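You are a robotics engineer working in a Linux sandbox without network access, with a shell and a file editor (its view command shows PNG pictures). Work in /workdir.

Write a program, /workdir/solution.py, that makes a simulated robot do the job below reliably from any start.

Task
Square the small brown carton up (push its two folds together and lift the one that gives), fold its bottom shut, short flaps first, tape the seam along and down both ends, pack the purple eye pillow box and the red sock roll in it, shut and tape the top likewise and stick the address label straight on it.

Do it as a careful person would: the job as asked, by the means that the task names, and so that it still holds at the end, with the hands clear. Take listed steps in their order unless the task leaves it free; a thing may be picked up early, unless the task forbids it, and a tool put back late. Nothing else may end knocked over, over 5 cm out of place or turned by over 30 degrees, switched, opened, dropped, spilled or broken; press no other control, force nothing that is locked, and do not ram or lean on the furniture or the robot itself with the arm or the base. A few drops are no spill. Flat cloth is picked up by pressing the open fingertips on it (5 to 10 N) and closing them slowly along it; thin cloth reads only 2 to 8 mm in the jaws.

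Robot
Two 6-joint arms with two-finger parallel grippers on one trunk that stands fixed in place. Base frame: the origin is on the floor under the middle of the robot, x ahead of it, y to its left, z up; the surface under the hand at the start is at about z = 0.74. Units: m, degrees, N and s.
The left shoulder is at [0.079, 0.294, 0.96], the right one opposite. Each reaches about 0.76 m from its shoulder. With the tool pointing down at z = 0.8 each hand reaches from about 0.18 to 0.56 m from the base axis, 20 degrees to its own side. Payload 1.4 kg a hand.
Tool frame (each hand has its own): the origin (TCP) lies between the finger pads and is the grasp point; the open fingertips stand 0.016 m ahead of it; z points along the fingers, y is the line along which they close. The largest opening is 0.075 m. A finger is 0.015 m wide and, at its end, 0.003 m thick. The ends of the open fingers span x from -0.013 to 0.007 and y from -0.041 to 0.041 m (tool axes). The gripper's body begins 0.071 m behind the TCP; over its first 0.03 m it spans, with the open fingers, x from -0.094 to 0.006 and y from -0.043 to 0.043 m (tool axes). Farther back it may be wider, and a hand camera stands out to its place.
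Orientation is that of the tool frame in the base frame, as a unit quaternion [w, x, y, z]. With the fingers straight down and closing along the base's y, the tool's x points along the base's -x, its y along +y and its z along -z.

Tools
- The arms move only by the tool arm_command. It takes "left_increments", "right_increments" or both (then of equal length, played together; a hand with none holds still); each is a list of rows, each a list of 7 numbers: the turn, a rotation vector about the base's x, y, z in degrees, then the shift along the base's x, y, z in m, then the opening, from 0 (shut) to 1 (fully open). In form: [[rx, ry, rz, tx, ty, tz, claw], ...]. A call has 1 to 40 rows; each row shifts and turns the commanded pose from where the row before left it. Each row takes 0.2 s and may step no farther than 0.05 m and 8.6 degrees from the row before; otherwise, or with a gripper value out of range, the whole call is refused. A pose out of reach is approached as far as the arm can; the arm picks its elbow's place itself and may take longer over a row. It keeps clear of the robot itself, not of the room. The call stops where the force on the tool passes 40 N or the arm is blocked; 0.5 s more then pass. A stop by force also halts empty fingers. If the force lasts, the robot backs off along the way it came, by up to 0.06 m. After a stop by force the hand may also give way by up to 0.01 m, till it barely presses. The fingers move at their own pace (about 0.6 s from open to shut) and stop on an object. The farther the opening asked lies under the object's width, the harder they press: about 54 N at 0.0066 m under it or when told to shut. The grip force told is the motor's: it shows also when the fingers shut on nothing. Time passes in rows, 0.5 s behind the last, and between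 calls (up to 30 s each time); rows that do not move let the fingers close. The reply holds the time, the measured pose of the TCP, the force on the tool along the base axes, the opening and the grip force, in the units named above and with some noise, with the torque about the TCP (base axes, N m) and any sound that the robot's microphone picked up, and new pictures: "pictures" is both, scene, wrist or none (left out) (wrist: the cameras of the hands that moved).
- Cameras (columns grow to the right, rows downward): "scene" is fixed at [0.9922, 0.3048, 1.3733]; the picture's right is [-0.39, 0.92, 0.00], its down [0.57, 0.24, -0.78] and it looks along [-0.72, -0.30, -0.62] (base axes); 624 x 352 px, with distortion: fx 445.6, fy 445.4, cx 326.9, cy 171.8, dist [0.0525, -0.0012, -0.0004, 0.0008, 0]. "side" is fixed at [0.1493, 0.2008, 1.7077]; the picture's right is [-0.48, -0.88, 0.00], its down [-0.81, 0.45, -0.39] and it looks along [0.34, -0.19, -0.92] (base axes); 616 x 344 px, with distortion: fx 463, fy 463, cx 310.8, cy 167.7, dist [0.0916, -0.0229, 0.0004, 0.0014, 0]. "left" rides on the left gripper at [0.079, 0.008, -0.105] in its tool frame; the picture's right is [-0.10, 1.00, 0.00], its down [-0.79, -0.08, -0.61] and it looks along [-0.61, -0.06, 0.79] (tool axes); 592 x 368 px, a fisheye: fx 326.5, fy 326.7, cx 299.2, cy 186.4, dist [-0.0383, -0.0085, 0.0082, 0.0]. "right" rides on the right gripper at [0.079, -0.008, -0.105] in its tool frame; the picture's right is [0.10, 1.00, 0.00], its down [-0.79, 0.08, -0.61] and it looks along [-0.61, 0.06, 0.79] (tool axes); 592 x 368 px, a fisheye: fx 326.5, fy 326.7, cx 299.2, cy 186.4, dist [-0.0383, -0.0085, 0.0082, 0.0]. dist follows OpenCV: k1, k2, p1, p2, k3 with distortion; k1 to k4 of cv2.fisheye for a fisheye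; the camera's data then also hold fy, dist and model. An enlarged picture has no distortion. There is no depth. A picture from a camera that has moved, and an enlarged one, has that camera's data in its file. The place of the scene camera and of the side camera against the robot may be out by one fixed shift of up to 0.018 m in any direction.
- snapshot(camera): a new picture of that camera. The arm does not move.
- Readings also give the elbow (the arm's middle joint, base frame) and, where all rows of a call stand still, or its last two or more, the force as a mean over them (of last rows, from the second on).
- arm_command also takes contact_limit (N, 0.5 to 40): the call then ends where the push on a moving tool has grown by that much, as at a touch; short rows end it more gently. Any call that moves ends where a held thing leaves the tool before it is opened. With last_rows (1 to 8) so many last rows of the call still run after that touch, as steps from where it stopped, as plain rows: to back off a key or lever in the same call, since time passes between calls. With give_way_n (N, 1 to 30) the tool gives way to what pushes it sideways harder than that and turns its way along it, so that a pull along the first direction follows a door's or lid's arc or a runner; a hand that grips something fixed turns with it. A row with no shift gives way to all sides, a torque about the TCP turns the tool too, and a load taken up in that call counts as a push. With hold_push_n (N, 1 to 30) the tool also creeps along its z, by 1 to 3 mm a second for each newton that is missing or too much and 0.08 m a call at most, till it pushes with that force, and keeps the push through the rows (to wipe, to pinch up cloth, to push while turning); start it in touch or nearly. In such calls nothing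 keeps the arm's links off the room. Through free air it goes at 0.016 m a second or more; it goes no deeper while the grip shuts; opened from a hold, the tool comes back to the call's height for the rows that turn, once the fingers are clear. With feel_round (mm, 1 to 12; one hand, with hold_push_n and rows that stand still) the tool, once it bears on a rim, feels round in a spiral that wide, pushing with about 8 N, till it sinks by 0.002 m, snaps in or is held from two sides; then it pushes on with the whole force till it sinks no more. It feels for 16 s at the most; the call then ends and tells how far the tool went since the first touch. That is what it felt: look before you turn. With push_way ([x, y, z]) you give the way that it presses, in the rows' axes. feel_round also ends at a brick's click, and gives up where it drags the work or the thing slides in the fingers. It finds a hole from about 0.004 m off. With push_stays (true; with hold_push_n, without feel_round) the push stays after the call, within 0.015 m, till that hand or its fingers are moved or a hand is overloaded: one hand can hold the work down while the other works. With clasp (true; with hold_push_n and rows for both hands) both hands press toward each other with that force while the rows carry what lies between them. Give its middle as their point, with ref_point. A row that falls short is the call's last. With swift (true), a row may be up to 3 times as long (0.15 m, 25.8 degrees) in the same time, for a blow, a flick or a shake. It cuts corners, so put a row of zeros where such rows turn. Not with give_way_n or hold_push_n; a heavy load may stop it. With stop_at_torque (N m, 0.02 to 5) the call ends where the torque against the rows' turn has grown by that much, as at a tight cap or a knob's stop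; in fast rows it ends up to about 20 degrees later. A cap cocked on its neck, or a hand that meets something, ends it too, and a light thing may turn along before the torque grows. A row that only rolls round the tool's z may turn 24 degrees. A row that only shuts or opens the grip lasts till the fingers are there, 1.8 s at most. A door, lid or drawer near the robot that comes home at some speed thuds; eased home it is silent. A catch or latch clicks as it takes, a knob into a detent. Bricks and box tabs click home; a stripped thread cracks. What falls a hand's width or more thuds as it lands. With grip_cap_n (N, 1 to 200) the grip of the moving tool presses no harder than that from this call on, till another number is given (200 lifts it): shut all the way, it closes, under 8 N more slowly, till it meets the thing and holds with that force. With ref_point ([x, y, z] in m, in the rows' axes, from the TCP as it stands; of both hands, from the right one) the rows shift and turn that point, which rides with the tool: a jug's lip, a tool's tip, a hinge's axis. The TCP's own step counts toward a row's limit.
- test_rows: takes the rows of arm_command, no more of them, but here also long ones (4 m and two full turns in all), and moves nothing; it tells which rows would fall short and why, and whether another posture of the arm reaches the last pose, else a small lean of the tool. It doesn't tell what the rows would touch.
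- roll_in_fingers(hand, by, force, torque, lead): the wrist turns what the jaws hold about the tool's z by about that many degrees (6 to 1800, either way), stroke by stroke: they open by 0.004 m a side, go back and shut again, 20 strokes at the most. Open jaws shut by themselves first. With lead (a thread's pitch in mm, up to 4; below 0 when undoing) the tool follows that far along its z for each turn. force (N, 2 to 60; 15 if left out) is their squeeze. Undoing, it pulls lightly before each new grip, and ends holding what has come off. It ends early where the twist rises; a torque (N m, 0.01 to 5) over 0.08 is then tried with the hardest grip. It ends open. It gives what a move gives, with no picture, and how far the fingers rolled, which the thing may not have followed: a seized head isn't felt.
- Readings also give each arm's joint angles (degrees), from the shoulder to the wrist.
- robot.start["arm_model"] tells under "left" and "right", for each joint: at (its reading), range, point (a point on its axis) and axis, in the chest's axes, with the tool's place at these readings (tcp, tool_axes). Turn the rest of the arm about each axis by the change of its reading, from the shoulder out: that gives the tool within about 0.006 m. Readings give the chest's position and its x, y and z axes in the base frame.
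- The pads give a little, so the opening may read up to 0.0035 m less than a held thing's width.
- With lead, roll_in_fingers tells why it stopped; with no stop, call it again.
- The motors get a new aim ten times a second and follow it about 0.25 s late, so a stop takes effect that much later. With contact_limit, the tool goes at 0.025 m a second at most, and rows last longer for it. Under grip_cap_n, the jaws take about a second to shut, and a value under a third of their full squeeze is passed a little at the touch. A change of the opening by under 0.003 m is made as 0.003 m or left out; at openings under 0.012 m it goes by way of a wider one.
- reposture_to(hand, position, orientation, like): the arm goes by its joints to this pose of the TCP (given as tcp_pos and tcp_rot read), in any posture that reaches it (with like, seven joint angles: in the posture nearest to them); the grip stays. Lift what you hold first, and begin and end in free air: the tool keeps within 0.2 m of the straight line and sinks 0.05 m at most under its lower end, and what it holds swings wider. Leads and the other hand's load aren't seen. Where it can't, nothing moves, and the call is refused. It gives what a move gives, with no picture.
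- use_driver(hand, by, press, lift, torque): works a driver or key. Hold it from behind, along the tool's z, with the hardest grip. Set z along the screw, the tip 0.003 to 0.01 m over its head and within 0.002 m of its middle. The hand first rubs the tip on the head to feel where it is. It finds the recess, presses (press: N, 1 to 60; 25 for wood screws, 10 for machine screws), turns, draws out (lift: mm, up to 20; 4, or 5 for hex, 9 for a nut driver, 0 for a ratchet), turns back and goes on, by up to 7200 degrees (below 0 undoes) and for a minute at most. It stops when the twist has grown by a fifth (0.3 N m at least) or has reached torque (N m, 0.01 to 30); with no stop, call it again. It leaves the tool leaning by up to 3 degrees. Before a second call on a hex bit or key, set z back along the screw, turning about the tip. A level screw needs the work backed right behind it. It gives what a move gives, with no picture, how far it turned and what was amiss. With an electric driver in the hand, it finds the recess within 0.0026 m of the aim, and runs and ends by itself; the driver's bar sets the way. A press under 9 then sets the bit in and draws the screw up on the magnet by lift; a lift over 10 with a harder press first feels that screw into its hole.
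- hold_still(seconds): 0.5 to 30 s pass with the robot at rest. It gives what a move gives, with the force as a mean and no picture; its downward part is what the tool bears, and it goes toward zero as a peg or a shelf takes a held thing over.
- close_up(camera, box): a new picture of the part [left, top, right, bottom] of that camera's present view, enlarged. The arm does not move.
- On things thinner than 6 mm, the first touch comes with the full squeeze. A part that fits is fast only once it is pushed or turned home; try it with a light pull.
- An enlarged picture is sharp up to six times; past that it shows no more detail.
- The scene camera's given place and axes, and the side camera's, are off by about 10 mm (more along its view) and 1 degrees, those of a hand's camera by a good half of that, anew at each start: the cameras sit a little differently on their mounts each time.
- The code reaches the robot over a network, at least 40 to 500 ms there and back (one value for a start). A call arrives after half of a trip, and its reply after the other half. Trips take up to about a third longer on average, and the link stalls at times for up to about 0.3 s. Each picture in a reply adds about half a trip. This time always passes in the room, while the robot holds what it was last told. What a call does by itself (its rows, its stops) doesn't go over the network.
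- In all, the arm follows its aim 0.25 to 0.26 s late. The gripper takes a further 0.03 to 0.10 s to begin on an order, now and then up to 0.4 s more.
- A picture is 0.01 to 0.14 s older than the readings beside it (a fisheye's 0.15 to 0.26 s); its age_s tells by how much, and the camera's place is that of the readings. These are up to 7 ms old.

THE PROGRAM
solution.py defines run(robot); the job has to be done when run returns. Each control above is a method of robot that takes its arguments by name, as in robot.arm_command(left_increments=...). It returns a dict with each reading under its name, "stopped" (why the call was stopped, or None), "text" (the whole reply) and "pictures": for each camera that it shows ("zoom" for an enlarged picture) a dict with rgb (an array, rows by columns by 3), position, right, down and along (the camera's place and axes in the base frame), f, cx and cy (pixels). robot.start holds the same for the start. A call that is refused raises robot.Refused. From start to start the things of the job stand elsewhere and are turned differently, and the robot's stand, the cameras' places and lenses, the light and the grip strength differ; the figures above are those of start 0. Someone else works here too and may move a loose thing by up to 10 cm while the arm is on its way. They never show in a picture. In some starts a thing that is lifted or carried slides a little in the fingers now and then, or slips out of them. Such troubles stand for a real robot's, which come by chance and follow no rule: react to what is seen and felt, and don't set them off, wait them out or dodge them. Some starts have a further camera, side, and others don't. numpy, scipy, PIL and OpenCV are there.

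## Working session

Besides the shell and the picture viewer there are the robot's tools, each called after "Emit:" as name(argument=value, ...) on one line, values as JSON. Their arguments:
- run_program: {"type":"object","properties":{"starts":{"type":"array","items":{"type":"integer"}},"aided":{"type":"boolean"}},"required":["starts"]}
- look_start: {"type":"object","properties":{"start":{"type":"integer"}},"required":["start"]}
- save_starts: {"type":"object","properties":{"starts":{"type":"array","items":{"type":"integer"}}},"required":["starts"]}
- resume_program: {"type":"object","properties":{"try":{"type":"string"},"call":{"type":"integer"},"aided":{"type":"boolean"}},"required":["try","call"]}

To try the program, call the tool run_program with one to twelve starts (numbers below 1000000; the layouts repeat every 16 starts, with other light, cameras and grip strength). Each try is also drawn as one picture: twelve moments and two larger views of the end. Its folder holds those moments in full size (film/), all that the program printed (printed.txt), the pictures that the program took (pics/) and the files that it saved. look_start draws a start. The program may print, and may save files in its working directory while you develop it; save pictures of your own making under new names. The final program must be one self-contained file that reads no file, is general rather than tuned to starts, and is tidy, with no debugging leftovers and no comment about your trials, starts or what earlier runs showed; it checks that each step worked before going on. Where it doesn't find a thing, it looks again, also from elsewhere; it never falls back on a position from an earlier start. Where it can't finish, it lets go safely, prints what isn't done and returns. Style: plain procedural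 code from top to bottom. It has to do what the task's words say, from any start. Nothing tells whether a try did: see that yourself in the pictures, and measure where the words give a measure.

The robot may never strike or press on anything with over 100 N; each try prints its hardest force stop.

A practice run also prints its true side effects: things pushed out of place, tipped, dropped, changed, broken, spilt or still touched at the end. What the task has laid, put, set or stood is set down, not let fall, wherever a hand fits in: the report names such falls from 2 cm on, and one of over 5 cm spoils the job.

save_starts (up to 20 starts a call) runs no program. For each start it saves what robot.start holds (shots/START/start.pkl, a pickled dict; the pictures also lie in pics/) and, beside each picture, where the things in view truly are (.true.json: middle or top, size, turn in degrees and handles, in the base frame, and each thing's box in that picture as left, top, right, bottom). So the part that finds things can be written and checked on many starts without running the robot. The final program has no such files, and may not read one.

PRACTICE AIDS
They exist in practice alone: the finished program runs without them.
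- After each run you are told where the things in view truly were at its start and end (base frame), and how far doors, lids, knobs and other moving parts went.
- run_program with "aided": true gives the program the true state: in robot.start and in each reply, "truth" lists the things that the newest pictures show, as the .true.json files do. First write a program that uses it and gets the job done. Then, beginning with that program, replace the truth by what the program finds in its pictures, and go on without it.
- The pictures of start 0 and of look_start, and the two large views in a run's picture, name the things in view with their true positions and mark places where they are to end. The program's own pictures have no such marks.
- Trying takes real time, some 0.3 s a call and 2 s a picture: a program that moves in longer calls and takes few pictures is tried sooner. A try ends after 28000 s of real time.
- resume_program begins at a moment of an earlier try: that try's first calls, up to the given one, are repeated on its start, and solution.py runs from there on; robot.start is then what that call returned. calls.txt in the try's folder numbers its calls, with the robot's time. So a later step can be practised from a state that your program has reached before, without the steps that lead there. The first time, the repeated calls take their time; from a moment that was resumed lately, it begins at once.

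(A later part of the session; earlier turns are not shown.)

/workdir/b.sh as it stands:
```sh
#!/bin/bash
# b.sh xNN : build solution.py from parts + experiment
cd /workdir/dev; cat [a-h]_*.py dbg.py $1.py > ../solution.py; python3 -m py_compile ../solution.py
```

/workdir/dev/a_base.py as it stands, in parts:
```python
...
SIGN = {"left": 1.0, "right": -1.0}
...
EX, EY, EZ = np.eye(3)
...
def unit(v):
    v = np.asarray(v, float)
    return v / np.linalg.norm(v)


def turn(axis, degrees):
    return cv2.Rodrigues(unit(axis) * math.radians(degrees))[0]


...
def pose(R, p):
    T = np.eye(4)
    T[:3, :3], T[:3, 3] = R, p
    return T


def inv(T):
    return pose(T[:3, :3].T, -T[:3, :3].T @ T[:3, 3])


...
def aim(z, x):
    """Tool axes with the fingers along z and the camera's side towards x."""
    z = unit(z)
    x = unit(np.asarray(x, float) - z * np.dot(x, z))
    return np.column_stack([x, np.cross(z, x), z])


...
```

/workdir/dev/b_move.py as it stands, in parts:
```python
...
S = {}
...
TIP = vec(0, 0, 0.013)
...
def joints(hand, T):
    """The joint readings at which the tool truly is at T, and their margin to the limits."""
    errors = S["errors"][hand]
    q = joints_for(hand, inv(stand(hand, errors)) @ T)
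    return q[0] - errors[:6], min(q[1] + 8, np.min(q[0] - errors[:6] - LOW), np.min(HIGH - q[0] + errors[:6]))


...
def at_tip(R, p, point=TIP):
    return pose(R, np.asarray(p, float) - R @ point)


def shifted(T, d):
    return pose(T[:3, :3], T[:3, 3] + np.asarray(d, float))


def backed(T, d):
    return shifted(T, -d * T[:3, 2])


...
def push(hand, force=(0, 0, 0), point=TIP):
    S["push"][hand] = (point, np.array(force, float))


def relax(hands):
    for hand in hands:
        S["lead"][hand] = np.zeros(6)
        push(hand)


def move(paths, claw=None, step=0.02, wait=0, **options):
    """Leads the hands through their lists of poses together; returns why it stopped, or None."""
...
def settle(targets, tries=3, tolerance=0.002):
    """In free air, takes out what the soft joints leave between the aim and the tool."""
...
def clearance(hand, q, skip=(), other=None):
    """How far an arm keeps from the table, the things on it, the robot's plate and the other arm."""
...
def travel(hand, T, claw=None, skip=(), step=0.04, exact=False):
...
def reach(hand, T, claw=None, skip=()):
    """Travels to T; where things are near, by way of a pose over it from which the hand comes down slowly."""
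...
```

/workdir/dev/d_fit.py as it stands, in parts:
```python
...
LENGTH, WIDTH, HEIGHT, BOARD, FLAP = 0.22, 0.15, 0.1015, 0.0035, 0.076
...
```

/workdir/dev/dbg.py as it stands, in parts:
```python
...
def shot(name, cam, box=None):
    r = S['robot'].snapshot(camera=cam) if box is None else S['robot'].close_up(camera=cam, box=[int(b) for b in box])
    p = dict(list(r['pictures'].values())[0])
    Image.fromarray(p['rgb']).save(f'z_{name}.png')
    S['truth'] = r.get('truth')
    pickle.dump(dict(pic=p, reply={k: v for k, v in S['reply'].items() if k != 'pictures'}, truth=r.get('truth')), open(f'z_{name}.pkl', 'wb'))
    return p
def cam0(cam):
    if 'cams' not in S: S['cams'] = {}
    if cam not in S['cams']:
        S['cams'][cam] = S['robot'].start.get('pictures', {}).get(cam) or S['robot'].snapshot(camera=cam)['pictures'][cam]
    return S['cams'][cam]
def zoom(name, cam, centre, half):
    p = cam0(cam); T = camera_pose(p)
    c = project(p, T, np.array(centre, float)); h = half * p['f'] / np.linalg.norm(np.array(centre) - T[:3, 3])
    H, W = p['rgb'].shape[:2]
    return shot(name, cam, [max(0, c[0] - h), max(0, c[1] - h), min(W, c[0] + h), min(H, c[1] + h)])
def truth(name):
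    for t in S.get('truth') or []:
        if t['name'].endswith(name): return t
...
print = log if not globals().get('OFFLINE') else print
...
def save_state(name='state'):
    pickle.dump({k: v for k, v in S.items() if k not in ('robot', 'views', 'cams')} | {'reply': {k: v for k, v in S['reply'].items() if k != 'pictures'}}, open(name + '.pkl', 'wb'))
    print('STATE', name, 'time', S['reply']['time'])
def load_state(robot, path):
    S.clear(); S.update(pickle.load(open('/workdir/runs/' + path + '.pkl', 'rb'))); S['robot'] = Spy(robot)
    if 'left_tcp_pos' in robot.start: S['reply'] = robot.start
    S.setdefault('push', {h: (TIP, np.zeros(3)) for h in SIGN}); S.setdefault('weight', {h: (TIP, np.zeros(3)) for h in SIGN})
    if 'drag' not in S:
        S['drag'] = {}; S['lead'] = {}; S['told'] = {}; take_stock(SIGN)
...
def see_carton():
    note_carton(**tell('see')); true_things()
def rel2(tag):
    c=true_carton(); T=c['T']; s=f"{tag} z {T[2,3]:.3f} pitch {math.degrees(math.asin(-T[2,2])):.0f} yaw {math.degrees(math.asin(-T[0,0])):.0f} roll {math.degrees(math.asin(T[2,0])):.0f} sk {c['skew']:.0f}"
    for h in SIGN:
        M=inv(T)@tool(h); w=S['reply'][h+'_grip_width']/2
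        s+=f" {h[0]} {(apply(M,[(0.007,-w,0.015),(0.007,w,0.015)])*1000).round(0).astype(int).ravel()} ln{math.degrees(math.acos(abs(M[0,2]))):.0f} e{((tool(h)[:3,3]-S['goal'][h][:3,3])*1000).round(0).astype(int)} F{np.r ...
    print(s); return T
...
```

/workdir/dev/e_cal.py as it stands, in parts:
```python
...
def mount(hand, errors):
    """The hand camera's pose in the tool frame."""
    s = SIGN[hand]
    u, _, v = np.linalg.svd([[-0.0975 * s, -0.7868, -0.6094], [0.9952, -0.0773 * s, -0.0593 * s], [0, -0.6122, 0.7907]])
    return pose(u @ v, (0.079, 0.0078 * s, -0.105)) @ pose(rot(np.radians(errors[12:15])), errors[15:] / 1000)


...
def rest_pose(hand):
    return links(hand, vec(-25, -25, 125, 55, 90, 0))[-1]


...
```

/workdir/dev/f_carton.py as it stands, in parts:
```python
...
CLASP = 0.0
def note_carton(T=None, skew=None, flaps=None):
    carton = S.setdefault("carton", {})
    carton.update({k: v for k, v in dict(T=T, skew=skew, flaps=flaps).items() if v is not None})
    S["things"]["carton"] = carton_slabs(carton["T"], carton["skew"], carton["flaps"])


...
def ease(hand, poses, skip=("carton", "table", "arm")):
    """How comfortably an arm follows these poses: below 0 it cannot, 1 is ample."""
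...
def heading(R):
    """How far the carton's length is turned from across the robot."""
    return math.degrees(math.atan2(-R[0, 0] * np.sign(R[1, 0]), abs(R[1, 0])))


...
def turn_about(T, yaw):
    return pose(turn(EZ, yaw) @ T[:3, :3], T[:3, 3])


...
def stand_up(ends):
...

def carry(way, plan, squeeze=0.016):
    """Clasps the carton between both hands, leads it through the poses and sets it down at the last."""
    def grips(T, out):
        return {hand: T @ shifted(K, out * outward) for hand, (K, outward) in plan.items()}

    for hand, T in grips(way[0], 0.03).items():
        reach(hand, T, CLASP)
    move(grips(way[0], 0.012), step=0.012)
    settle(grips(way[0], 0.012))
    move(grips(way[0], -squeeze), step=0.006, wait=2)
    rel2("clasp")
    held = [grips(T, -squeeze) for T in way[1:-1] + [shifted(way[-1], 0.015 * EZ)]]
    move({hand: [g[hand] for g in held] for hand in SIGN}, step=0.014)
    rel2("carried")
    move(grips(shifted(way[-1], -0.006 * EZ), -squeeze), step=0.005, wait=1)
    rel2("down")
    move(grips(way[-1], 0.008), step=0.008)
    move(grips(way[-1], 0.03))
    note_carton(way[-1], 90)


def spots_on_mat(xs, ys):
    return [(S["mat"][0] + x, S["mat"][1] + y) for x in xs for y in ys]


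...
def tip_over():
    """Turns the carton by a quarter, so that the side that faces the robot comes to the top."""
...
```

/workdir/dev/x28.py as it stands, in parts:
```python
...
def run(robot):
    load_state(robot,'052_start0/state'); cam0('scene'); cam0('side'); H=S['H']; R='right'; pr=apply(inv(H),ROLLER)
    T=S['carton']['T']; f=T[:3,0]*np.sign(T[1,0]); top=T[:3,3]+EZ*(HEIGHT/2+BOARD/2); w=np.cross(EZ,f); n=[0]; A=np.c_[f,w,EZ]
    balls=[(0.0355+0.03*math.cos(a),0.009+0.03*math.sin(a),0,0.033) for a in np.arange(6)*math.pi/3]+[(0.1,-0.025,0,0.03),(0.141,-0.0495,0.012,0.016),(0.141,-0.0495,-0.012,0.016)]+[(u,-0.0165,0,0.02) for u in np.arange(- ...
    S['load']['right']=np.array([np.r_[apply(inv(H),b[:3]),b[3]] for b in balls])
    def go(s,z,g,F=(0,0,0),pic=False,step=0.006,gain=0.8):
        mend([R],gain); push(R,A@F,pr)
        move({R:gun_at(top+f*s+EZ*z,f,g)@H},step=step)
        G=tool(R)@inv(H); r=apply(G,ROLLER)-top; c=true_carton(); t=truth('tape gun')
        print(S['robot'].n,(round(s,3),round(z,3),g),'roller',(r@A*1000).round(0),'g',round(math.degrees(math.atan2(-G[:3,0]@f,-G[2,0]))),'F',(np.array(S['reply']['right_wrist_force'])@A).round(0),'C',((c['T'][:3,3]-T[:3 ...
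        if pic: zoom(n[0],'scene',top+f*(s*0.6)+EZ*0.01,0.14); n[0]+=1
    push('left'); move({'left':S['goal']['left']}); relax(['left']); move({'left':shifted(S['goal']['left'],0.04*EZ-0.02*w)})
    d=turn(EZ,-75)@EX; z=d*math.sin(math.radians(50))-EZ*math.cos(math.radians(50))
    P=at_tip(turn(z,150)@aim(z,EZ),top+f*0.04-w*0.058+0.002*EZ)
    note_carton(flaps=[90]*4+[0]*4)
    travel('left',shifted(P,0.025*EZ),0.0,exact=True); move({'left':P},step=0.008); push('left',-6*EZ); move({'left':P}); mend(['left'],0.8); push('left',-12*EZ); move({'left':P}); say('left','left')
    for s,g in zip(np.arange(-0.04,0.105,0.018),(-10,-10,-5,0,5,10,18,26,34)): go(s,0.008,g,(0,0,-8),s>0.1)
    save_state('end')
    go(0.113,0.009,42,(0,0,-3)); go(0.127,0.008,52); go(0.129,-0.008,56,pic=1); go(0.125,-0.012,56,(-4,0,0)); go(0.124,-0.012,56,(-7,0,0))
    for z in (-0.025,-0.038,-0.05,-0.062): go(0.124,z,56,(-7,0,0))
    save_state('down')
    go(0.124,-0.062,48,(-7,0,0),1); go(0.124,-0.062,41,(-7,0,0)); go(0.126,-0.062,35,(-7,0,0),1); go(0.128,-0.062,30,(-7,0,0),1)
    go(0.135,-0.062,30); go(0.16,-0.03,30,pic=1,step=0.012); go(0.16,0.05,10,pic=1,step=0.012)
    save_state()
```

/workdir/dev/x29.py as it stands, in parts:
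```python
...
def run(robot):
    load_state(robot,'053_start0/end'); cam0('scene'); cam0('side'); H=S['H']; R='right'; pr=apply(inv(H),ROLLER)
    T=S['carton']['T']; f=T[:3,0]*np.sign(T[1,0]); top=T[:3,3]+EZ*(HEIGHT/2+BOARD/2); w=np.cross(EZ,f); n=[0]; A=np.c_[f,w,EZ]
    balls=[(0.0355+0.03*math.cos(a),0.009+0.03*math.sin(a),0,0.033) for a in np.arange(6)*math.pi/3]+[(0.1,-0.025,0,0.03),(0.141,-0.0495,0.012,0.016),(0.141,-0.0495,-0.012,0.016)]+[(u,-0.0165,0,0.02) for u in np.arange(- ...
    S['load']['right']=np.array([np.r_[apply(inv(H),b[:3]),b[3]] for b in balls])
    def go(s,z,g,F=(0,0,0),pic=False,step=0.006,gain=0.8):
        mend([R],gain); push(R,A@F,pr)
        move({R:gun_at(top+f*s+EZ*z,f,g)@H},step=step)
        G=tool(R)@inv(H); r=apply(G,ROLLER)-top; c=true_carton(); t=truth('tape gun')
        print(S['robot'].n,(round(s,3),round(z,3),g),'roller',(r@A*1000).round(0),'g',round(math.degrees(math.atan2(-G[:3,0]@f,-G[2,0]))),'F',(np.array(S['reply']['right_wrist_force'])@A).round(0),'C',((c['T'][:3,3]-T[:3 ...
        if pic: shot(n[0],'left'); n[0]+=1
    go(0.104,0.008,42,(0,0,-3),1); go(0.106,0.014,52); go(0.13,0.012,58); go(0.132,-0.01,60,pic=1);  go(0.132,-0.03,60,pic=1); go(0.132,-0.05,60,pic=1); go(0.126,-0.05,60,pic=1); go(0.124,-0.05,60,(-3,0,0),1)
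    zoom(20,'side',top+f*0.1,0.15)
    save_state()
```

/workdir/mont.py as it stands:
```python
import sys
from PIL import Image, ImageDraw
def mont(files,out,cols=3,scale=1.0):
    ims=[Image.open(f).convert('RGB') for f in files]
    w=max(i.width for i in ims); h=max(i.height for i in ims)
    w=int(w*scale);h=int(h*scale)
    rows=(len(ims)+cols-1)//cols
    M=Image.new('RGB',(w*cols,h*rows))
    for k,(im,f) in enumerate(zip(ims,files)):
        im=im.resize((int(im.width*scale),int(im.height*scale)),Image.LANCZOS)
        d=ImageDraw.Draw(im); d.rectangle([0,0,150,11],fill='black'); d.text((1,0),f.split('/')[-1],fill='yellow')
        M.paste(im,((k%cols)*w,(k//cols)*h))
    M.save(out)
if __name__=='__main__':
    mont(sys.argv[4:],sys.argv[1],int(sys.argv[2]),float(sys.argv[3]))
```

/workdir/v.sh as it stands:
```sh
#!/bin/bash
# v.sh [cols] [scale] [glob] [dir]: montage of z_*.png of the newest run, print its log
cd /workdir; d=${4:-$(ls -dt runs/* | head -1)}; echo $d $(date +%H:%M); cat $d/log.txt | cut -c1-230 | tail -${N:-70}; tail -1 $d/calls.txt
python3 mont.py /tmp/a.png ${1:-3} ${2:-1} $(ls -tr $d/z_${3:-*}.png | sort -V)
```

Emit:
resume_program(try="053_start0", call=382, aided=true)

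```text
start 0: the program ran to its end; ended at 418 s after 33 calls; force stops 0; side effects: mail carton back bottom is still touched; mail gun is still touched; picture: runs/054_start0/film.png
truly, at the start (base frame, m): small brown carton middle [0.44, 0.015, 0.742], turned -90.0 degrees; purple eye pillow box middle [0.338, 0.28, 0.758], turned -84.0 degrees; small brown carton inside top [0.395, 0.015, 0.818], turned -90.0 degrees; red sock roll middle [0.37, -0.32, 0.76], turned -86.0 degrees; address label middle [0.52, 0.305, 0.815], turned -90.0 degrees; small brown carton back bottom flap middle [0.351, -0.135, 0.751], turned to 0.0 degrees (shut 90.0, open 0.0); small brown carton back wall middle [0.44, -0.135, 0.751], turned to 178.0 degrees (shut 90.0, open 0.0); small brown carton front bottom flap middle [0.351, 0.015, 0.742], turned to 0.0 degrees (shut 90.0, open 0.0); small brown carton left bottom flap middle [0.355, 0.05, 0.748], turned to 0.0 degrees (shut 90.0, open 0.0); small brown carton left wall middle [0.44, 0.05, 0.748], turned to 2.0 degrees (shut 90.0, open 0.0); label feeder middle [0.546, 0.305, 0.777], turned -90.0 degrees; small brown carton back top flap middle [0.529, -0.135, 0.751], turned to 0.0 degrees (shut 90.0, open 0.0); small brown carton right top flap middle [0.525, -0.17, 0.744], turned to -0.0 degrees (shut 90.0, open 0.0); small brown carton left top flap middle [0.525, 0.05, 0.748], turned to 0.0 degrees (shut 90.0, open 0.0); small brown carton front top flap middle [0.529, 0.015, 0.742], turned to 0.0 degrees (shut 90.0, open 0.0); red tape gun middle [0.459, -0.448, 0.769], turned 5.0 degrees
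truly, at the end (base frame, m): small brown carton middle [0.369, -0.088, 0.866], turned -44.0 degrees; purple eye pillow box middle [0.338, 0.28, 0.758], turned -84.0 degrees; small brown carton inside top [0.423, -0.033, 0.911], turned -44.0 degrees; red sock roll middle [0.37, -0.32, 0.76], turned -86.0 degrees; address label middle [0.52, 0.305, 0.815], turned -90.0 degrees; small brown carton back bottom flap middle [0.454, -0.009, 0.917], turned to 90.3 degrees (shut 90.0, open 0.0); small brown carton left bottom flap middle [0.371, 0.016, 0.913], turned to 90.1 degrees (shut 90.0, open 0.0); red tape gun middle [0.264, 0.125, 0.98], turned -45.0 degrees; small brown carton back wall middle [0.481, 0.018, 0.866], turned to 92.4 degrees (shut 90.0, open 0.0); small brown carton left wall middle [0.345, 0.043, 0.866], turned to 87.6 degrees (shut 90.0, open 0.0); small brown carton front bottom flap middle [0.396, -0.06, 0.917], turned to 90.3 degrees (shut 90.0, open 0.0); small brown carton right bottom flap middle [0.479, -0.085, 0.913], turned to 90.2 degrees (shut 90.0, open 0.0); small brown carton back top flap middle [0.48, 0.017, 0.778], turned to 1.2 degrees (shut 90.0, open 0.0); small brown carton left top flap middle [0.346, 0.043, 0.782], turned to 1.2 degrees (shut 90.0, open 0.0); small brown carton right wall middle [0.505, -0.113, 0.866], turned to 87.6 degrees (shut 90.0, open 0.0); small brown carton front top flap middle [0.369, -0.088, 0.778], turned to 0.2 degrees (shut 90.0, open 0.0)
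truly, parts that move: small brown carton back bottom flap turns from 90 (shut) to 0 (open) degrees: 0 at the start, 0 to 90.3 on the way, 90.3 at the end; small brown carton back wall turns from 90 (shut) to 0 (open) degrees: 178 at the start, 92.4 to 178 on the way, 92.4 at the end; small brown carton front bottom flap turns from 90 (shut) to 0 (open) degrees: 0 at the start, 0 to 90.3 on the way, 90.3 at the end; small brown carton left bottom flap turns from 90 (shut) to 0 (open) degrees: 0 at the start, 0 to 90.2 on the way, 90.1 at the end; small brown carton left wall turns from 90 (shut) to 0 (open) degrees: 2 at the start, 2 to 87.6 on the way, 87.6 at the end; small brown carton back top flap turns from 90 (shut) to 0 (open) degrees: 0 at the start, 0 to 1.5 on the way, 1.2 at the end; small brown carton right top flap turns from 90 (shut) to 0 (open) degrees: -0 at the start, -0 to -0 on the way, -0 at the end; small brown carton left top flap turns from 90 (shut) to 0 (open) degrees: 0 at the start, 0 to 1.3 on the way, 1.2 at the end
```

```bash
cd /workdir && ./v.sh 3 0.75
```

```text
runs/054_start0 23:49
5 (0.104, 0.008, 42) roller [111.  -3.   8.] g 41 F [-1.  0.  0.] C [ 0.  0. -0.] [90. 90.] slip [ 4. -1. -3.] [ 0.6  1.4 -1.7  2.  -0.9  1.6]
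9 (0.106, 0.014, 52) roller [113.  -4.   8.] g 51 F [-1.  2. -3.] C [ 0.  0. -0.] [90. 90.] slip [ 1. -0.  2.] [ 0.4  1.5 -1.6  2.3 -0.2  1.4]
12 (0.13, 0.012, 58) roller [130.   3.  10.] g 58 F [-6.  5. -5.] C [ 0.  0. -0.] [90. 90.] slip [ 1. -0.  2.] [ 0.3  1.4 -2.   2.8  1.1  1.1]
15 (0.132, -0.01, 60) roller [133.  -1.  -8.] g 60 F [ 0. -1. -2.] C [ 0.  0. -0.] [90. 90.] slip [ 2. -1.  1.] [ 0.1  1.1 -1.8  2.   0.9  0.7]
19 (0.132, -0.03, 60) roller [132.   1. -31.] g 60 F [-1. -1. -2.] C [ 0.  0. -0.] [90. 90.] slip [ 1. -1.  2.] [ 0.1  1.3 -2.1  2.9  0.9  1. ]
23 (0.132, -0.05, 60) roller [132.   1. -48.] g 60 F [ 0.  1. -3.] C [ 0.  0. -0.] [90. 90.] slip [ 1. -1.  2.] [ 0.1  1.1 -1.9  2.9  0.6  0.9]
27 (0.126, -0.05, 60) roller [126.   1. -54.] g 61 F [ 3. -2. -3.] C [ 0.  0. -0.] [90. 90.] slip [ 4. -1.  2.] [-0.   1.3 -1.8  2.5  0.4  0.9]
  ! 29 416.3 heard: snap, rip
31 (0.124, -0.05, 60) roller [119.   3. -52.] g 61 F [ 7. -4. -6.] C [-1. -1.  0.] [90. 90.] slip [ 5. -0.  1.] [-0.1  0.8 -2.1  2.8  0.6  1.1]
STATE state time 416.3
415 417.4 s close_up
```

View /tmp/a.png

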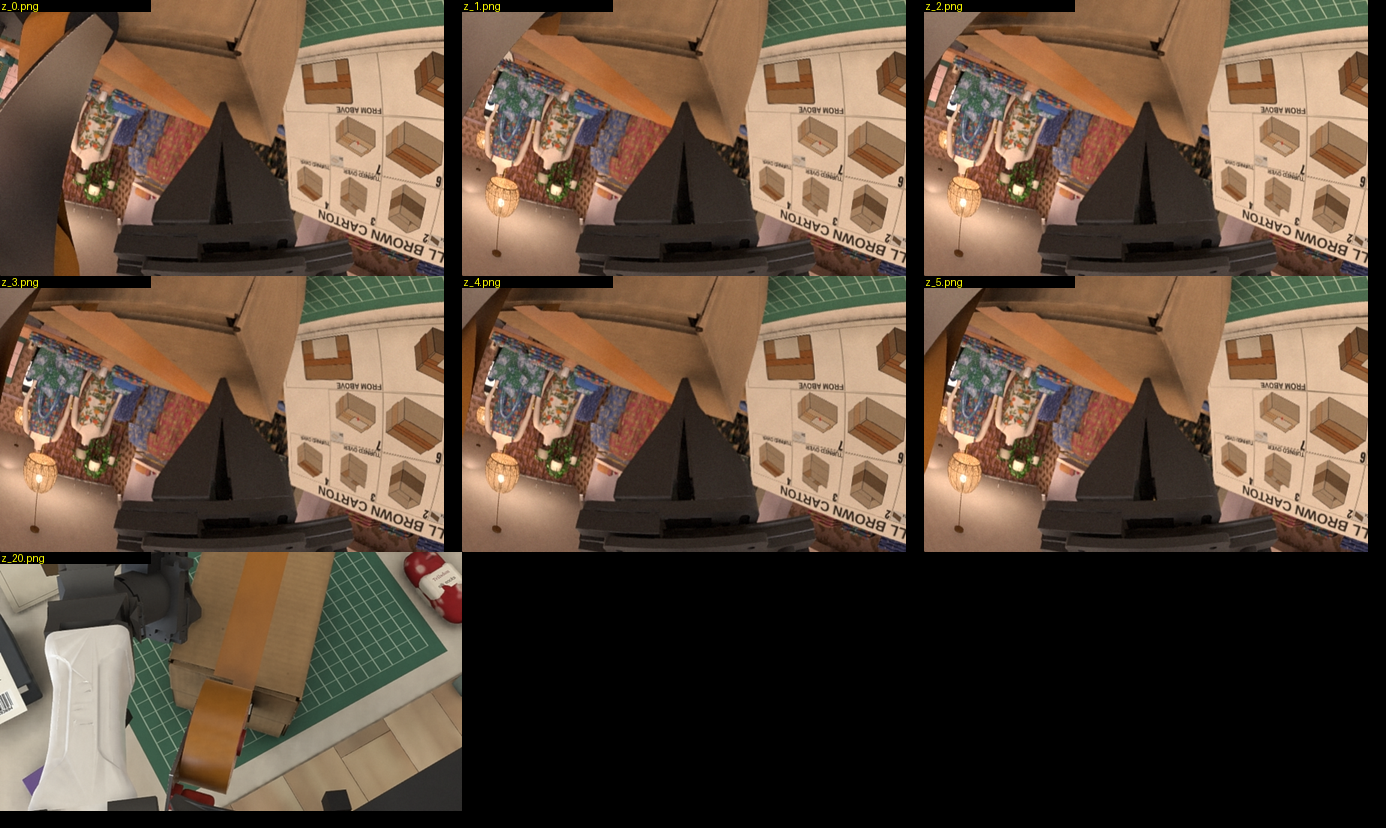

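```bash
cd /workdir && python3 - <<'E'
s=open('dev/x28.py').read()
head=s[:s.index("    push('left'); move")].replace("052_start0/state","054_start0/state")
open('dev/x30.py','w').write(head+'''    go(0.14,-0.05,60); relax([R]); go(0.16,0.03,30,step=0.015,gain=0)
    push('left'); move({'left':S['goal']['left']}); relax(['left']); move({'left':shifted(S['goal']['left'],0.04*EZ-0.02*w)})
    note_carton(flaps=[90]*4+[0]*4)
    G=pose(turn(EZ,60),(0.48,-0.46,0.769)); P=G@H
    travel(R,shifted(P,0.06*EZ)); move({R:shifted(P,0.004*EZ)},step=0.012); S['weight'][R]=(TIP,np.zeros(3)); move({R:P}); move({},{R:0.8},wait=3); S['load'][R]=None; move({R:backed(P,0.1)})
    zoom(0,'side',G[:3,3],0.2); print(truth('tape gun'))
    save_state('parked')
    def view(h,target,eye):
        best=[]
        for roll in range(0,360,20):
            z=unit(target-eye); C=pose(turn(z,roll)@aim(z,EZ)@turn(EX,-14),eye); T=C@inv(mount(h,S['errors'][h])); q,m=joints(h,T)
            if m>5: best.append((min(m/20,clearance(h,q)/0.03),roll,T))
        b=max(best); print(h,b[:2]); travel(h,b[2],1.0); shot(h,h)
    view('left',top+f*0.113-0.03*EZ,top+f*0.26+0.09*EZ-0.05*w)
    view('right',top-f*0.113-0.03*EZ,top-f*0.22+0.09*EZ+0.12*w)
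    zoom(1,'scene',top,0.2)
''')
E
./b.sh x30
```

```text
(no output)
```

Emit:
resume_program(try="054_start0", call=415, aided=true)

```text
start 0: the program ran to its end; ended at 453 s after 21 calls; force stops 0; side effects: none; picture: runs/055_start0/film.png
truly, at the start (base frame, m): small brown carton middle [0.44, 0.015, 0.742], turned -90.0 degrees; purple eye pillow box middle [0.338, 0.28, 0.758], turned -84.0 degrees; small brown carton inside top [0.395, 0.015, 0.818], turned -90.0 degrees; red sock roll middle [0.37, -0.32, 0.76], turned -86.0 degrees; address label middle [0.52, 0.305, 0.815], turned -90.0 degrees; small brown carton back bottom flap middle [0.351, -0.135, 0.751], turned to 0.0 degrees (shut 90.0, open 0.0); small brown carton back wall middle [0.44, -0.135, 0.751], turned to 178.0 degrees (shut 90.0, open 0.0); small brown carton front bottom flap middle [0.351, 0.015, 0.742], turned to 0.0 degrees (shut 90.0, open 0.0); small brown carton left bottom flap middle [0.355, 0.05, 0.748], turned to 0.0 degrees (shut 90.0, open 0.0); small brown carton left wall middle [0.44, 0.05, 0.748], turned to 2.0 degrees (shut 90.0, open 0.0); label feeder middle [0.546, 0.305, 0.777], turned -90.0 degrees; small brown carton back top flap middle [0.529, -0.135, 0.751], turned to 0.0 degrees (shut 90.0, open 0.0); small brown carton right top flap middle [0.525, -0.17, 0.744], turned to -0.0 degrees (shut 90.0, open 0.0); small brown carton left top flap middle [0.525, 0.05, 0.748], turned to 0.0 degrees (shut 90.0, open 0.0); small brown carton front top flap middle [0.529, 0.015, 0.742], turned to 0.0 degrees (shut 90.0, open 0.0); red tape gun middle [0.459, -0.448, 0.769], turned 5.0 degrees
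truly, at the end (base frame, m): small brown carton middle [0.369, -0.088, 0.866], turned -44.0 degrees; purple eye pillow box middle [0.338, 0.28, 0.758], turned -84.0 degrees; small brown carton inside top [0.423, -0.033, 0.911], turned -44.0 degrees; red sock roll middle [0.37, -0.32, 0.76], turned -86.0 degrees; address label middle [0.52, 0.305, 0.815], turned -90.0 degrees; small brown carton right bottom flap middle [0.479, -0.085, 0.913], turned to 90.2 degrees (shut 90.0, open 0.0); small brown carton right wall middle [0.505, -0.113, 0.866], turned to 87.6 degrees (shut 90.0, open 0.0); small brown carton left wall middle [0.345, 0.043, 0.866], turned to 87.6 degrees (shut 90.0, open 0.0); small brown carton left bottom flap middle [0.371, 0.015, 0.913], turned to 90.0 degrees (shut 90.0, open 0.0); small brown carton front bottom flap middle [0.396, -0.06, 0.917], turned to 90.2 degrees (shut 90.0, open 0.0); small brown carton back bottom flap middle [0.454, -0.009, 0.917], turned to 90.3 degrees (shut 90.0, open 0.0); small brown carton right top flap middle [0.505, -0.113, 0.782], turned to -0.0 degrees (shut 90.0, open 0.0); small brown carton left top flap middle [0.346, 0.043, 0.782], turned to 1.2 degrees (shut 90.0, open 0.0); small brown carton back wall middle [0.481, 0.018, 0.866], turned to 92.4 degrees (shut 90.0, open 0.0); small brown carton front top flap middle [0.369, -0.088, 0.778], turned to 0.2 degrees (shut 90.0, open 0.0); small brown carton back top flap middle [0.48, 0.017, 0.778], turned to 1.2 degrees (shut 90.0, open 0.0)
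truly, parts that move: small brown carton back bottom flap turns from 90 (shut) to 0 (open) degrees: 0 at the start, 0 to 90.3 on the way, 90.3 at the end; small brown carton back wall turns from 90 (shut) to 0 (open) degrees: 178 at the start, 92.4 to 178 on the way, 92.4 at the end; small brown carton front bottom flap turns from 90 (shut) to 0 (open) degrees: 0 at the start, 0 to 90.3 on the way, 90.2 at the end; small brown carton left bottom flap turns from 90 (shut) to 0 (open) degrees: 0 at the start, 0 to 90.2 on the way, 90 at the end; small brown carton left wall turns from 90 (shut) to 0 (open) degrees: 2 at the start, 2 to 87.6 on the way, 87.6 at the end; small brown carton back top flap turns from 90 (shut) to 0 (open) degrees: 0 at the start, 0 to 1.5 on the way, 1.2 at the end; small brown carton right top flap turns from 90 (shut) to 0 (open) degrees: -0 at the start, -0 to -0 on the way, -0 at the end; small brown carton left top flap turns from 90 (shut) to 0 (open) degrees: 0 at the start, 0 to 1.2 on the way, 1.2 at the end
```

```bash
cd /workdir && ./v.sh 2 1
```

```text
runs/055_start0 23:51
5 (0.14, -0.05, 60) roller [142.  -4. -47.] g 59 F [-4.  3. -3.] C [-1. -1. -0.] [90. 90.] slip [ 2. -0.  2.] [-0.4 -0.1 -1.2  1.7 -0.   1.2]
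8 (0.16, 0.03, 30) roller [157.  -1.  26.] g 30 F [-2.  3. -9.] C [-1. -1. -0.] [90. 90.] slip [4. 1. 1.] [0. 0. 0. 0. 0. 0.]
  ! 11 434.5 heard: snap
{'name': 'red tape gun', 'centre': [0.481, -0.468, 0.769], 'size': [0.307, 0.125, 0.058], 'yaw': 60.0, 'tilt': 0, 'foot_top_z': [0.74, 0.798], 'handles': [[0.449, -0.557, 0.769]]}
STATE parked time 440.6
left (np.float64(1.4862037921120068), 340)
right (np.float64(0.6982112235134871), 260)
436 453.0 s close_up
```

View /tmp/a.png

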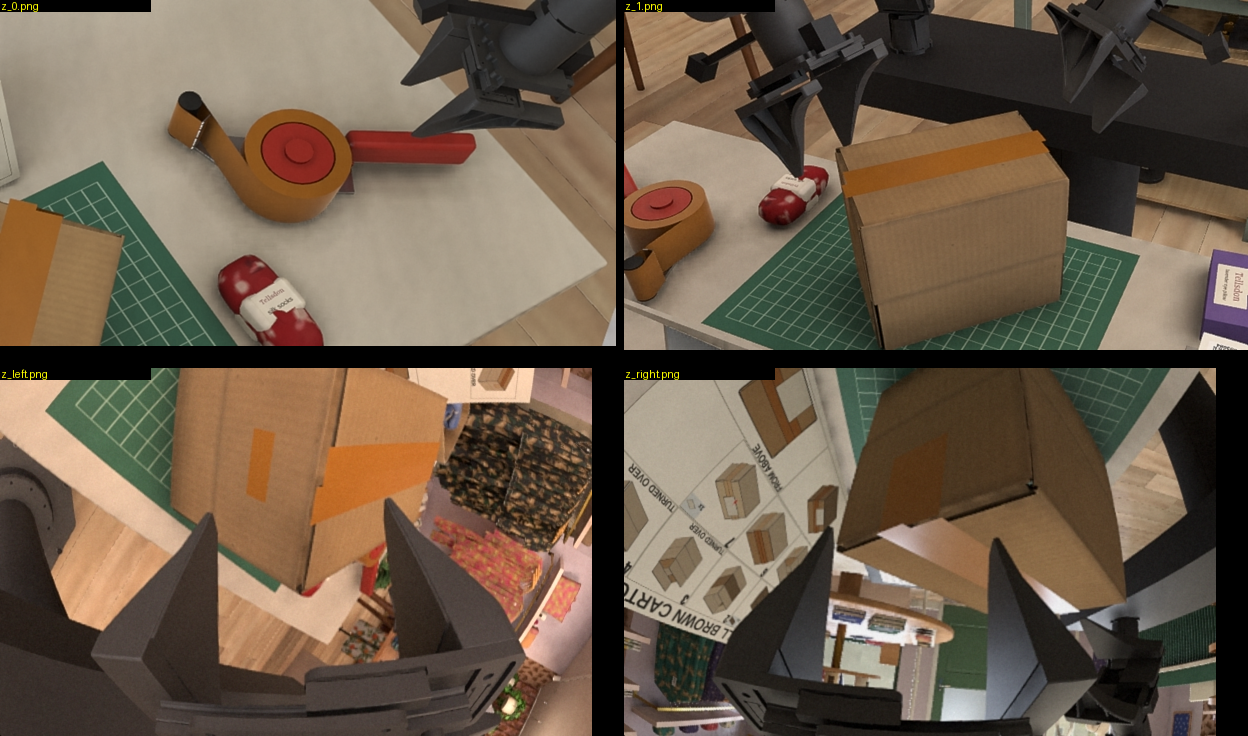

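```bash
cd /workdir; python3 - <<'E'
s=open('dev/x28.py').read()
head=s[:s.index("    push('left'); move")].replace("052_start0/state","053_start0/end").replace("zoom(n[0],'scene',top+f*(s*0.6)+EZ*0.01,0.14)","shot(n[0],'left')")
t=open('dev/x30.py').read(); view=t[t.index("    def view("):t.index("    view('right'")]
open('dev/x31.py','w').write(head+'''    push('left',-15*EZ+2*f); move({'left':S['goal']['left']})
    go(0.1,0.008,45,(0,0,-4)); go(0.104,0.014,58); go(0.13,0.012,68); go(0.132,-0.008,72);  go(0.13,-0.022,72,pic=1); go(0.125,-0.022,72); go(0.124,-0.022,72,(-4,0,0))
    for z in (-0.034,-0.046,-0.058,-0.068): go(0.124,z,72,(-4,0,0))
    save_state('down')
    for g in (66,60,54,48,42,36):
        go(0.124,-0.068,g,(-4,0,0))
        if 'snap' in S['reply']['text']: break
    go(0.14,-0.068,g); relax([R]); go(0.16,0.03,30,step=0.015,gain=0)
    push('left'); move({'left':S['goal']['left']}); relax(['left']); move({'left':shifted(S['goal']['left'],0.04*EZ-0.02*w)})
    note_carton(flaps=[90]*4+[0]*4)
    G=pose(turn(EZ,60),(0.48,-0.46,0.769)); P=G@H
    travel(R,shifted(P,0.06*EZ)); move({R:shifted(P,0.004*EZ)},step=0.012); S['weight'][R]=(TIP,np.zeros(3)); move({R:P}); move({},{R:0.8},wait=3); S['load'][R]=None; move({R:backed(P,0.1)})
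    save_state('parked')
'''+view)
E
./b.sh x31
```

```text
(no output)
```

Emit:
resume_program(try="053_start0", call=382, aided=true)

```text
start 0: the program ran to its end; ended at 461 s after 71 calls; force stops 0; side effects: none; picture: runs/056_start0/film.png
truly, at the start (base frame, m): small brown carton middle [0.44, 0.015, 0.742], turned -90.0 degrees; purple eye pillow box middle [0.338, 0.28, 0.758], turned -84.0 degrees; small brown carton inside top [0.395, 0.015, 0.818], turned -90.0 degrees; red sock roll middle [0.37, -0.32, 0.76], turned -86.0 degrees; address label middle [0.52, 0.305, 0.815], turned -90.0 degrees; small brown carton back bottom flap middle [0.351, -0.135, 0.751], turned to 0.0 degrees (shut 90.0, open 0.0); small brown carton back wall middle [0.44, -0.135, 0.751], turned to 178.0 degrees (shut 90.0, open 0.0); small brown carton front bottom flap middle [0.351, 0.015, 0.742], turned to 0.0 degrees (shut 90.0, open 0.0); small brown carton left bottom flap middle [0.355, 0.05, 0.748], turned to 0.0 degrees (shut 90.0, open 0.0); small brown carton left wall middle [0.44, 0.05, 0.748], turned to 2.0 degrees (shut 90.0, open 0.0); label feeder middle [0.546, 0.305, 0.777], turned -90.0 degrees; small brown carton back top flap middle [0.529, -0.135, 0.751], turned to 0.0 degrees (shut 90.0, open 0.0); small brown carton right top flap middle [0.525, -0.17, 0.744], turned to -0.0 degrees (shut 90.0, open 0.0); small brown carton left top flap middle [0.525, 0.05, 0.748], turned to 0.0 degrees (shut 90.0, open 0.0); small brown carton front top flap middle [0.529, 0.015, 0.742], turned to 0.0 degrees (shut 90.0, open 0.0); red tape gun middle [0.459, -0.448, 0.769], turned 5.0 degrees
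truly, at the end (base frame, m): small brown carton middle [0.369, -0.088, 0.866], turned -44.0 degrees; purple eye pillow box middle [0.338, 0.28, 0.758], turned -84.0 degrees; small brown carton inside top [0.423, -0.033, 0.911], turned -44.0 degrees; red sock roll middle [0.37, -0.32, 0.76], turned -86.0 degrees; address label middle [0.52, 0.305, 0.815], turned -90.0 degrees; small brown carton left wall middle [0.345, 0.043, 0.866], turned to 87.7 degrees (shut 90.0, open 0.0); small brown carton left bottom flap middle [0.371, 0.016, 0.913], turned to 90.1 degrees (shut 90.0, open 0.0); red tape gun middle [0.479, -0.463, 0.769], turned 60.0 degrees; small brown carton front bottom flap middle [0.396, -0.06, 0.917], turned to 90.2 degrees (shut 90.0, open 0.0); small brown carton left top flap middle [0.346, 0.043, 0.782], turned to 1.2 degrees (shut 90.0, open 0.0); small brown carton back bottom flap middle [0.454, -0.009, 0.917], turned to 90.3 degrees (shut 90.0, open 0.0); small brown carton back wall middle [0.481, 0.018, 0.866], turned to 92.3 degrees (shut 90.0, open 0.0); small brown carton right bottom flap middle [0.478, -0.085, 0.913], turned to 90.2 degrees (shut 90.0, open 0.0); small brown carton back top flap middle [0.48, 0.017, 0.778], turned to 1.3 degrees (shut 90.0, open 0.0); small brown carton right wall middle [0.505, -0.113, 0.866], turned to 87.7 degrees (shut 90.0, open 0.0); small brown carton right top flap middle [0.505, -0.113, 0.782], turned to -0.0 degrees (shut 90.0, open 0.0)
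truly, parts that move: small brown carton back bottom flap turns from 90 (shut) to 0 (open) degrees: 0 at the start, 0 to 90.3 on the way, 90.3 at the end; small brown carton back wall turns from 90 (shut) to 0 (open) degrees: 178 at the start, 92.3 to 178 on the way, 92.3 at the end; small brown carton front bottom flap turns from 90 (shut) to 0 (open) degrees: 0 at the start, 0 to 90.3 on the way, 90.2 at the end; small brown carton left bottom flap turns from 90 (shut) to 0 (open) degrees: 0 at the start, 0 to 90.2 on the way, 90.1 at the end; small brown carton left wall turns from 90 (shut) to 0 (open) degrees: 2 at the start, 2 to 87.7 on the way, 87.7 at the end; small brown carton back top flap turns from 90 (shut) to 0 (open) degrees: 0 at the start, 0 to 1.5 on the way, 1.3 at the end; small brown carton right top flap turns from 90 (shut) to 0 (open) degrees: -0 at the start, -0 to -0 on the way, -0 at the end; small brown carton left top flap turns from 90 (shut) to 0 (open) degrees: 0 at the start, 0 to 1.2 on the way, 1.2 at the end
```

```bash
cd /workdir && ./v.sh 2 0.8
```

```text
runs/056_start0 23:54
6 (0.1, 0.008, 45) roller [108.  -3.   8.] g 44 F [-1.  0.  3.] C [ 0. -0. -0.] [90. 90.] slip [-1. -0.  3.] [ 0.6  1.4 -1.8  2.2 -0.9  1.6]
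9 (0.104, 0.014, 58) roller [110.  -4.  10.] g 57 F [-2.  2. -3.] C [ 1. -0. -0.] [90. 90.] slip [ 1. -1.  1.] [ 0.3  1.3 -1.3  2.  -0.4  1.2]
12 (0.13, 0.012, 68) roller [129.   2.   8.] g 68 F [-6.  4. -4.] C [ 1. -0. -0.] [90. 90.] slip [ 1. -1.  2.] [ 0.2  1.2 -1.4  2.   0.7  0.8]
  ! 13 409.2 right hand out of reach, approached as far as the arm can: row 4 (row 4: the arm would meet the other arm; short by 0.004 m and 0.0 degrees)
15 (0.132, -0.008, 72) roller [131.  -0.   1.] g 70 F [-2.  2. -3.] C [ 1. -0. -0.] [90. 90.] slip [ 1. -1.  2.] [ 0.1  1.5 -2.3  2.   1.1  0.6]
18 (0.13, -0.022, 72) roller [132.  -0. -18.] g 71 F [ 0. -0. -3.] C [ 1. -0. -0.] [90. 90.] slip [ 2. -1.  2.] [ 0.5  3.7 -2.  -1.   1.8 -1.2]
22 (0.125, -0.022, 72) roller [126.  -0. -21.] g 72 F [ 3. -1. -2.] C [ 1. -0. -0.] [90. 90.] slip [ 4. -0.  2.] [ 0.5  4.2 -1.8 -1.3  1.6 -1.4]
  ! 23 414.2 heard: rip
25 (0.124, -0.022, 72) roller [118.   3. -19.] g 73 F [ 5. -1. -4.] C [-0. -1. -0.] [90. 90.] slip [ 5. -0.  2.] [ 0.4  4.3 -1.6 -1.3  1.6 -1.5]
  ! 26 415.8 heard: rip
28 (0.124, -0.034, 72) roller [118.   2. -31.] g 72 F [ 4. -0. -2.] C [-0. -1. -0.] [90. 90.] slip [ 5. -0.  2.] [ 0.2  3.7 -0.6 -2.3  0.6 -1.1]
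31 (0.124, -0.046, 72) roller [118.  -0. -45.] g 72 F [ 4.  0. -1.] C [-0. -1. -0.] [90. 90.] slip [ 5. -0.  2.] [ 0.   3.5 -0.2 -2.2  0.  -0.6]
34 (0.124, -0.058, 72) roller [118.  -1. -59.] g 72 F [ 3.  0. -2.] C [-0. -1. -0.] [90. 90.] slip [5. 0. 2.] [ 0.   3.9 -0.4 -2.7  0.3 -0.7]
37 (0.124, -0.068, 72) roller [118.  -1. -70.] g 72 F [ 4.  1. -2.] C [-0. -1. -0.] [90. 90.] slip [5. 0. 2.] [ 0.1  4.  -0.7 -2.3  0.6 -0.7]
STATE down time 420.8
40 (0.124, -0.068, 66) roller [118.  -1. -72.] g 66 F [ 9. -4. -7.] C [-0. -1. -0.] [90. 90.] slip [5. 0. 1.] [ 0.1  3.9 -0.9 -2.   0.8 -0.8]
43 (0.124, -0.068, 60) roller [118.   0. -70.] g 60 F [ 7. -3. -6.] C [-0. -1. -0.] [90. 90.] slip [ 5. -1.  1.] [ 0.1  3.1 -0.7 -1.5  0.8 -0.6]
46 (0.124, -0.068, 54) roller [118.  -0. -68.] g 54 F [ 7. -4. -6.] C [-0. -1. -0.] [90. 90.] slip [ 5. -0.  2.] [ 0.2  2.6 -0.2 -1.5  0.2 -0.8]
49 (0.124, -0.068, 48) roller [118.  -1. -67.] g 48 F [ 6. -4. -5.] C [-1. -1. -0.] [90. 90.] slip [ 5. -1.  2.] [ 0.3  2.4  0.3 -2.  -0.  -1.3]
52 (0.124, -0.068, 42) roller [118.  -1. -66.] g 42 F [ 7. -4. -4.] C [-1. -1. -0.] [90. 90.] slip [5. 0. 2.] [ 0.4  2.5  0.5 -2.2  0.  -1.3]
  ! 53 433.0 heard: snap
55 (0.124, -0.068, 36) roller [119.  -5. -62.] g 36 F [ 7. -3. -4.] C [-1. -1. -0.] [90. 90.] slip [5. 0. 2.] [ 0.4  2.4  0.9 -2.4 -0.1 -1.1]
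58 (0.14, -0.068, 36) roller [145.  -2. -74.] g 34 F [-2.  2. -8.] C [-1. -1. -0.] [90. 90.] slip [2. 1. 1.] [ 0.3  2.4  1.1 -1.6 -0.2 -0.2]
61 (0.16, 0.03, 30) roller [159.  -2.  40.] g 28 F [-0.  3. -9.] C [-1. -1. -0.] [90. 90.] slip [4. 1. 2.] [0. 0. 0. 0. 0. 0.]
STATE parked time 456.7
left (np.float64(1.4862037921120068), 340)
453 460.9 s snapshot
```

View /tmp/a.png

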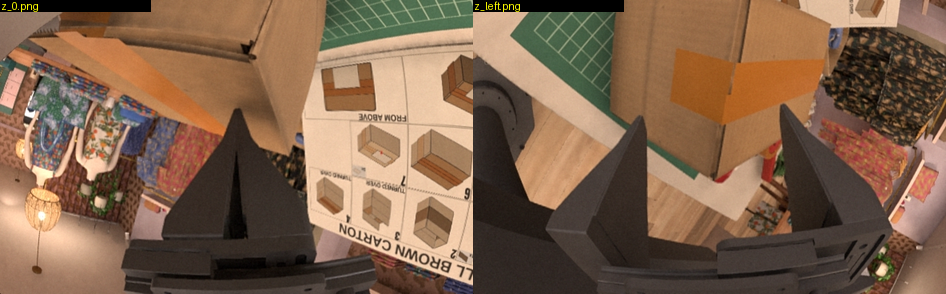

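```bash
cd /workdir
grep -n " 456.7 s" runs/056_start0/calls.txt | head -1
python3 - <<'E'
s=open('dev/f_carton.py').read()
old=s[s.index("def carry(way"):s.index("def spots_on_mat")]
new='''def carry(way, plan, squeeze=7.0):
    """Clasps the carton between both hands, leads it through the poses and sets it down at the last."""
    def grips(T, out):
        return {hand: T @ shifted(K, out * outward) for hand, (K, outward) in plan.items()}

    def go(T, force, **options):
        for hand, (K, outward) in plan.items():
            push(hand, -force * T[:3, :3] @ outward)
        move(grips(T, -0.002 * (force > 0)), **options)

    for hand, T in grips(way[0], 0.03).items():
        reach(hand, T, CLASP)
    move(grips(way[0], 0.01), step=0.012)
    settle(grips(way[0], 0.01))
    go(way[0], 0, step=0.005)
    go(way[0], squeeze, wait=2)
    rel2("clasp")
    for T in way[1:-1] + [shifted(way[-1], 0.012 * EZ)]:
        go(T, squeeze, step=0.014)
        rel2("way")
    go(shifted(way[-1], -0.005 * EZ), squeeze, step=0.005, wait=1)
    rel2("down")
    go(way[-1], 0)
    move(grips(way[-1], 0.008), step=0.008)
    move(grips(way[-1], 0.03))
    note_carton(way[-1], 90)


def swivel(yaw):
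    """Turns the standing carton on the spot, with a finger near a corner of each short wall."""
    A = S["carton"]["T"]
    angles = np.linspace(0, yaw - heading(A), math.ceil(abs(yaw - heading(A)) / 10) + 1)
    along = A[:3, 0] * np.sign(A[1, 0])
    across = np.cross(EZ, along) * np.sign(angles[-1])
    S["claw"].update(left=0.0, right=0.0)
    ways = {}
    for hand, s in SIGN.items():
        spot = s * (along * (LENGTH / 2 + BOARD + 0.004) + across * 0.052) + EZ * (HEIGHT / 2 - 0.025)
        options = []
        for forward, roll in itertools.product((0, 0.3, 0.6), range(-90, 91, 30)):
            z = -EZ - 0.6 * s * along + forward * np.cross(along, EZ)
            K = at_tip(turn(z, roll) @ aim(z, -s * along), spot)
            clear = shifted(K, 0.015 * s * along)
            way = [pose(turn(EZ, a), A[:3, 3]) @ T for a, T in zip([0, *angles, angles[-1]], [clear] + [K] * len(angles) + [clear])]
            options.append((ease(hand, way, ("carton", "arm")) - forward / 10, way))
        rating, ways[hand] = max(options, key=lambda o: o[0])
        print("swivel", hand, rating)
    for hand, way in ways.items():
        travel(hand, shifted(way[0], 0.04 * EZ), 0.0)
    move({hand: way[0] for hand, way in ways.items()})
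    settle({hand: way[0] for hand, way in ways.items()})
    move({hand: way[1:] for hand, way in ways.items()}, step=0.01)
    move({hand: shifted(way[-1], 0.04 * EZ) for hand, way in ways.items()})
    note_carton(turn_about(A, angles[-1]))


'''
open('dev/f_carton.py','w').write(s.replace(old,new))
E
cat > dev/x32.py <<'E'
def run(robot):
    load_state(robot,'056_start0/parked'); cam0('scene'); cam0('side'); see_carton(); c=S['carton']['T'][:3,3]
    travel('left',rest_pose('left'))
    swivel(0); see_carton(); print(heading(S['carton']['T'])); zoom(0,'scene',c,0.25); save_state('swivelled')
    tip_over(); zoom(1,'scene',c,0.25); save_state('tipped')
    stand_up([((52,0.43,-0.05),0),((45,0.43,-0.05),-0.2)]); see_carton(); zoom(2,'scene',c,0.25); save_state()
E
./b.sh x32
```

```text
451:451 456.7 s arm_command
```

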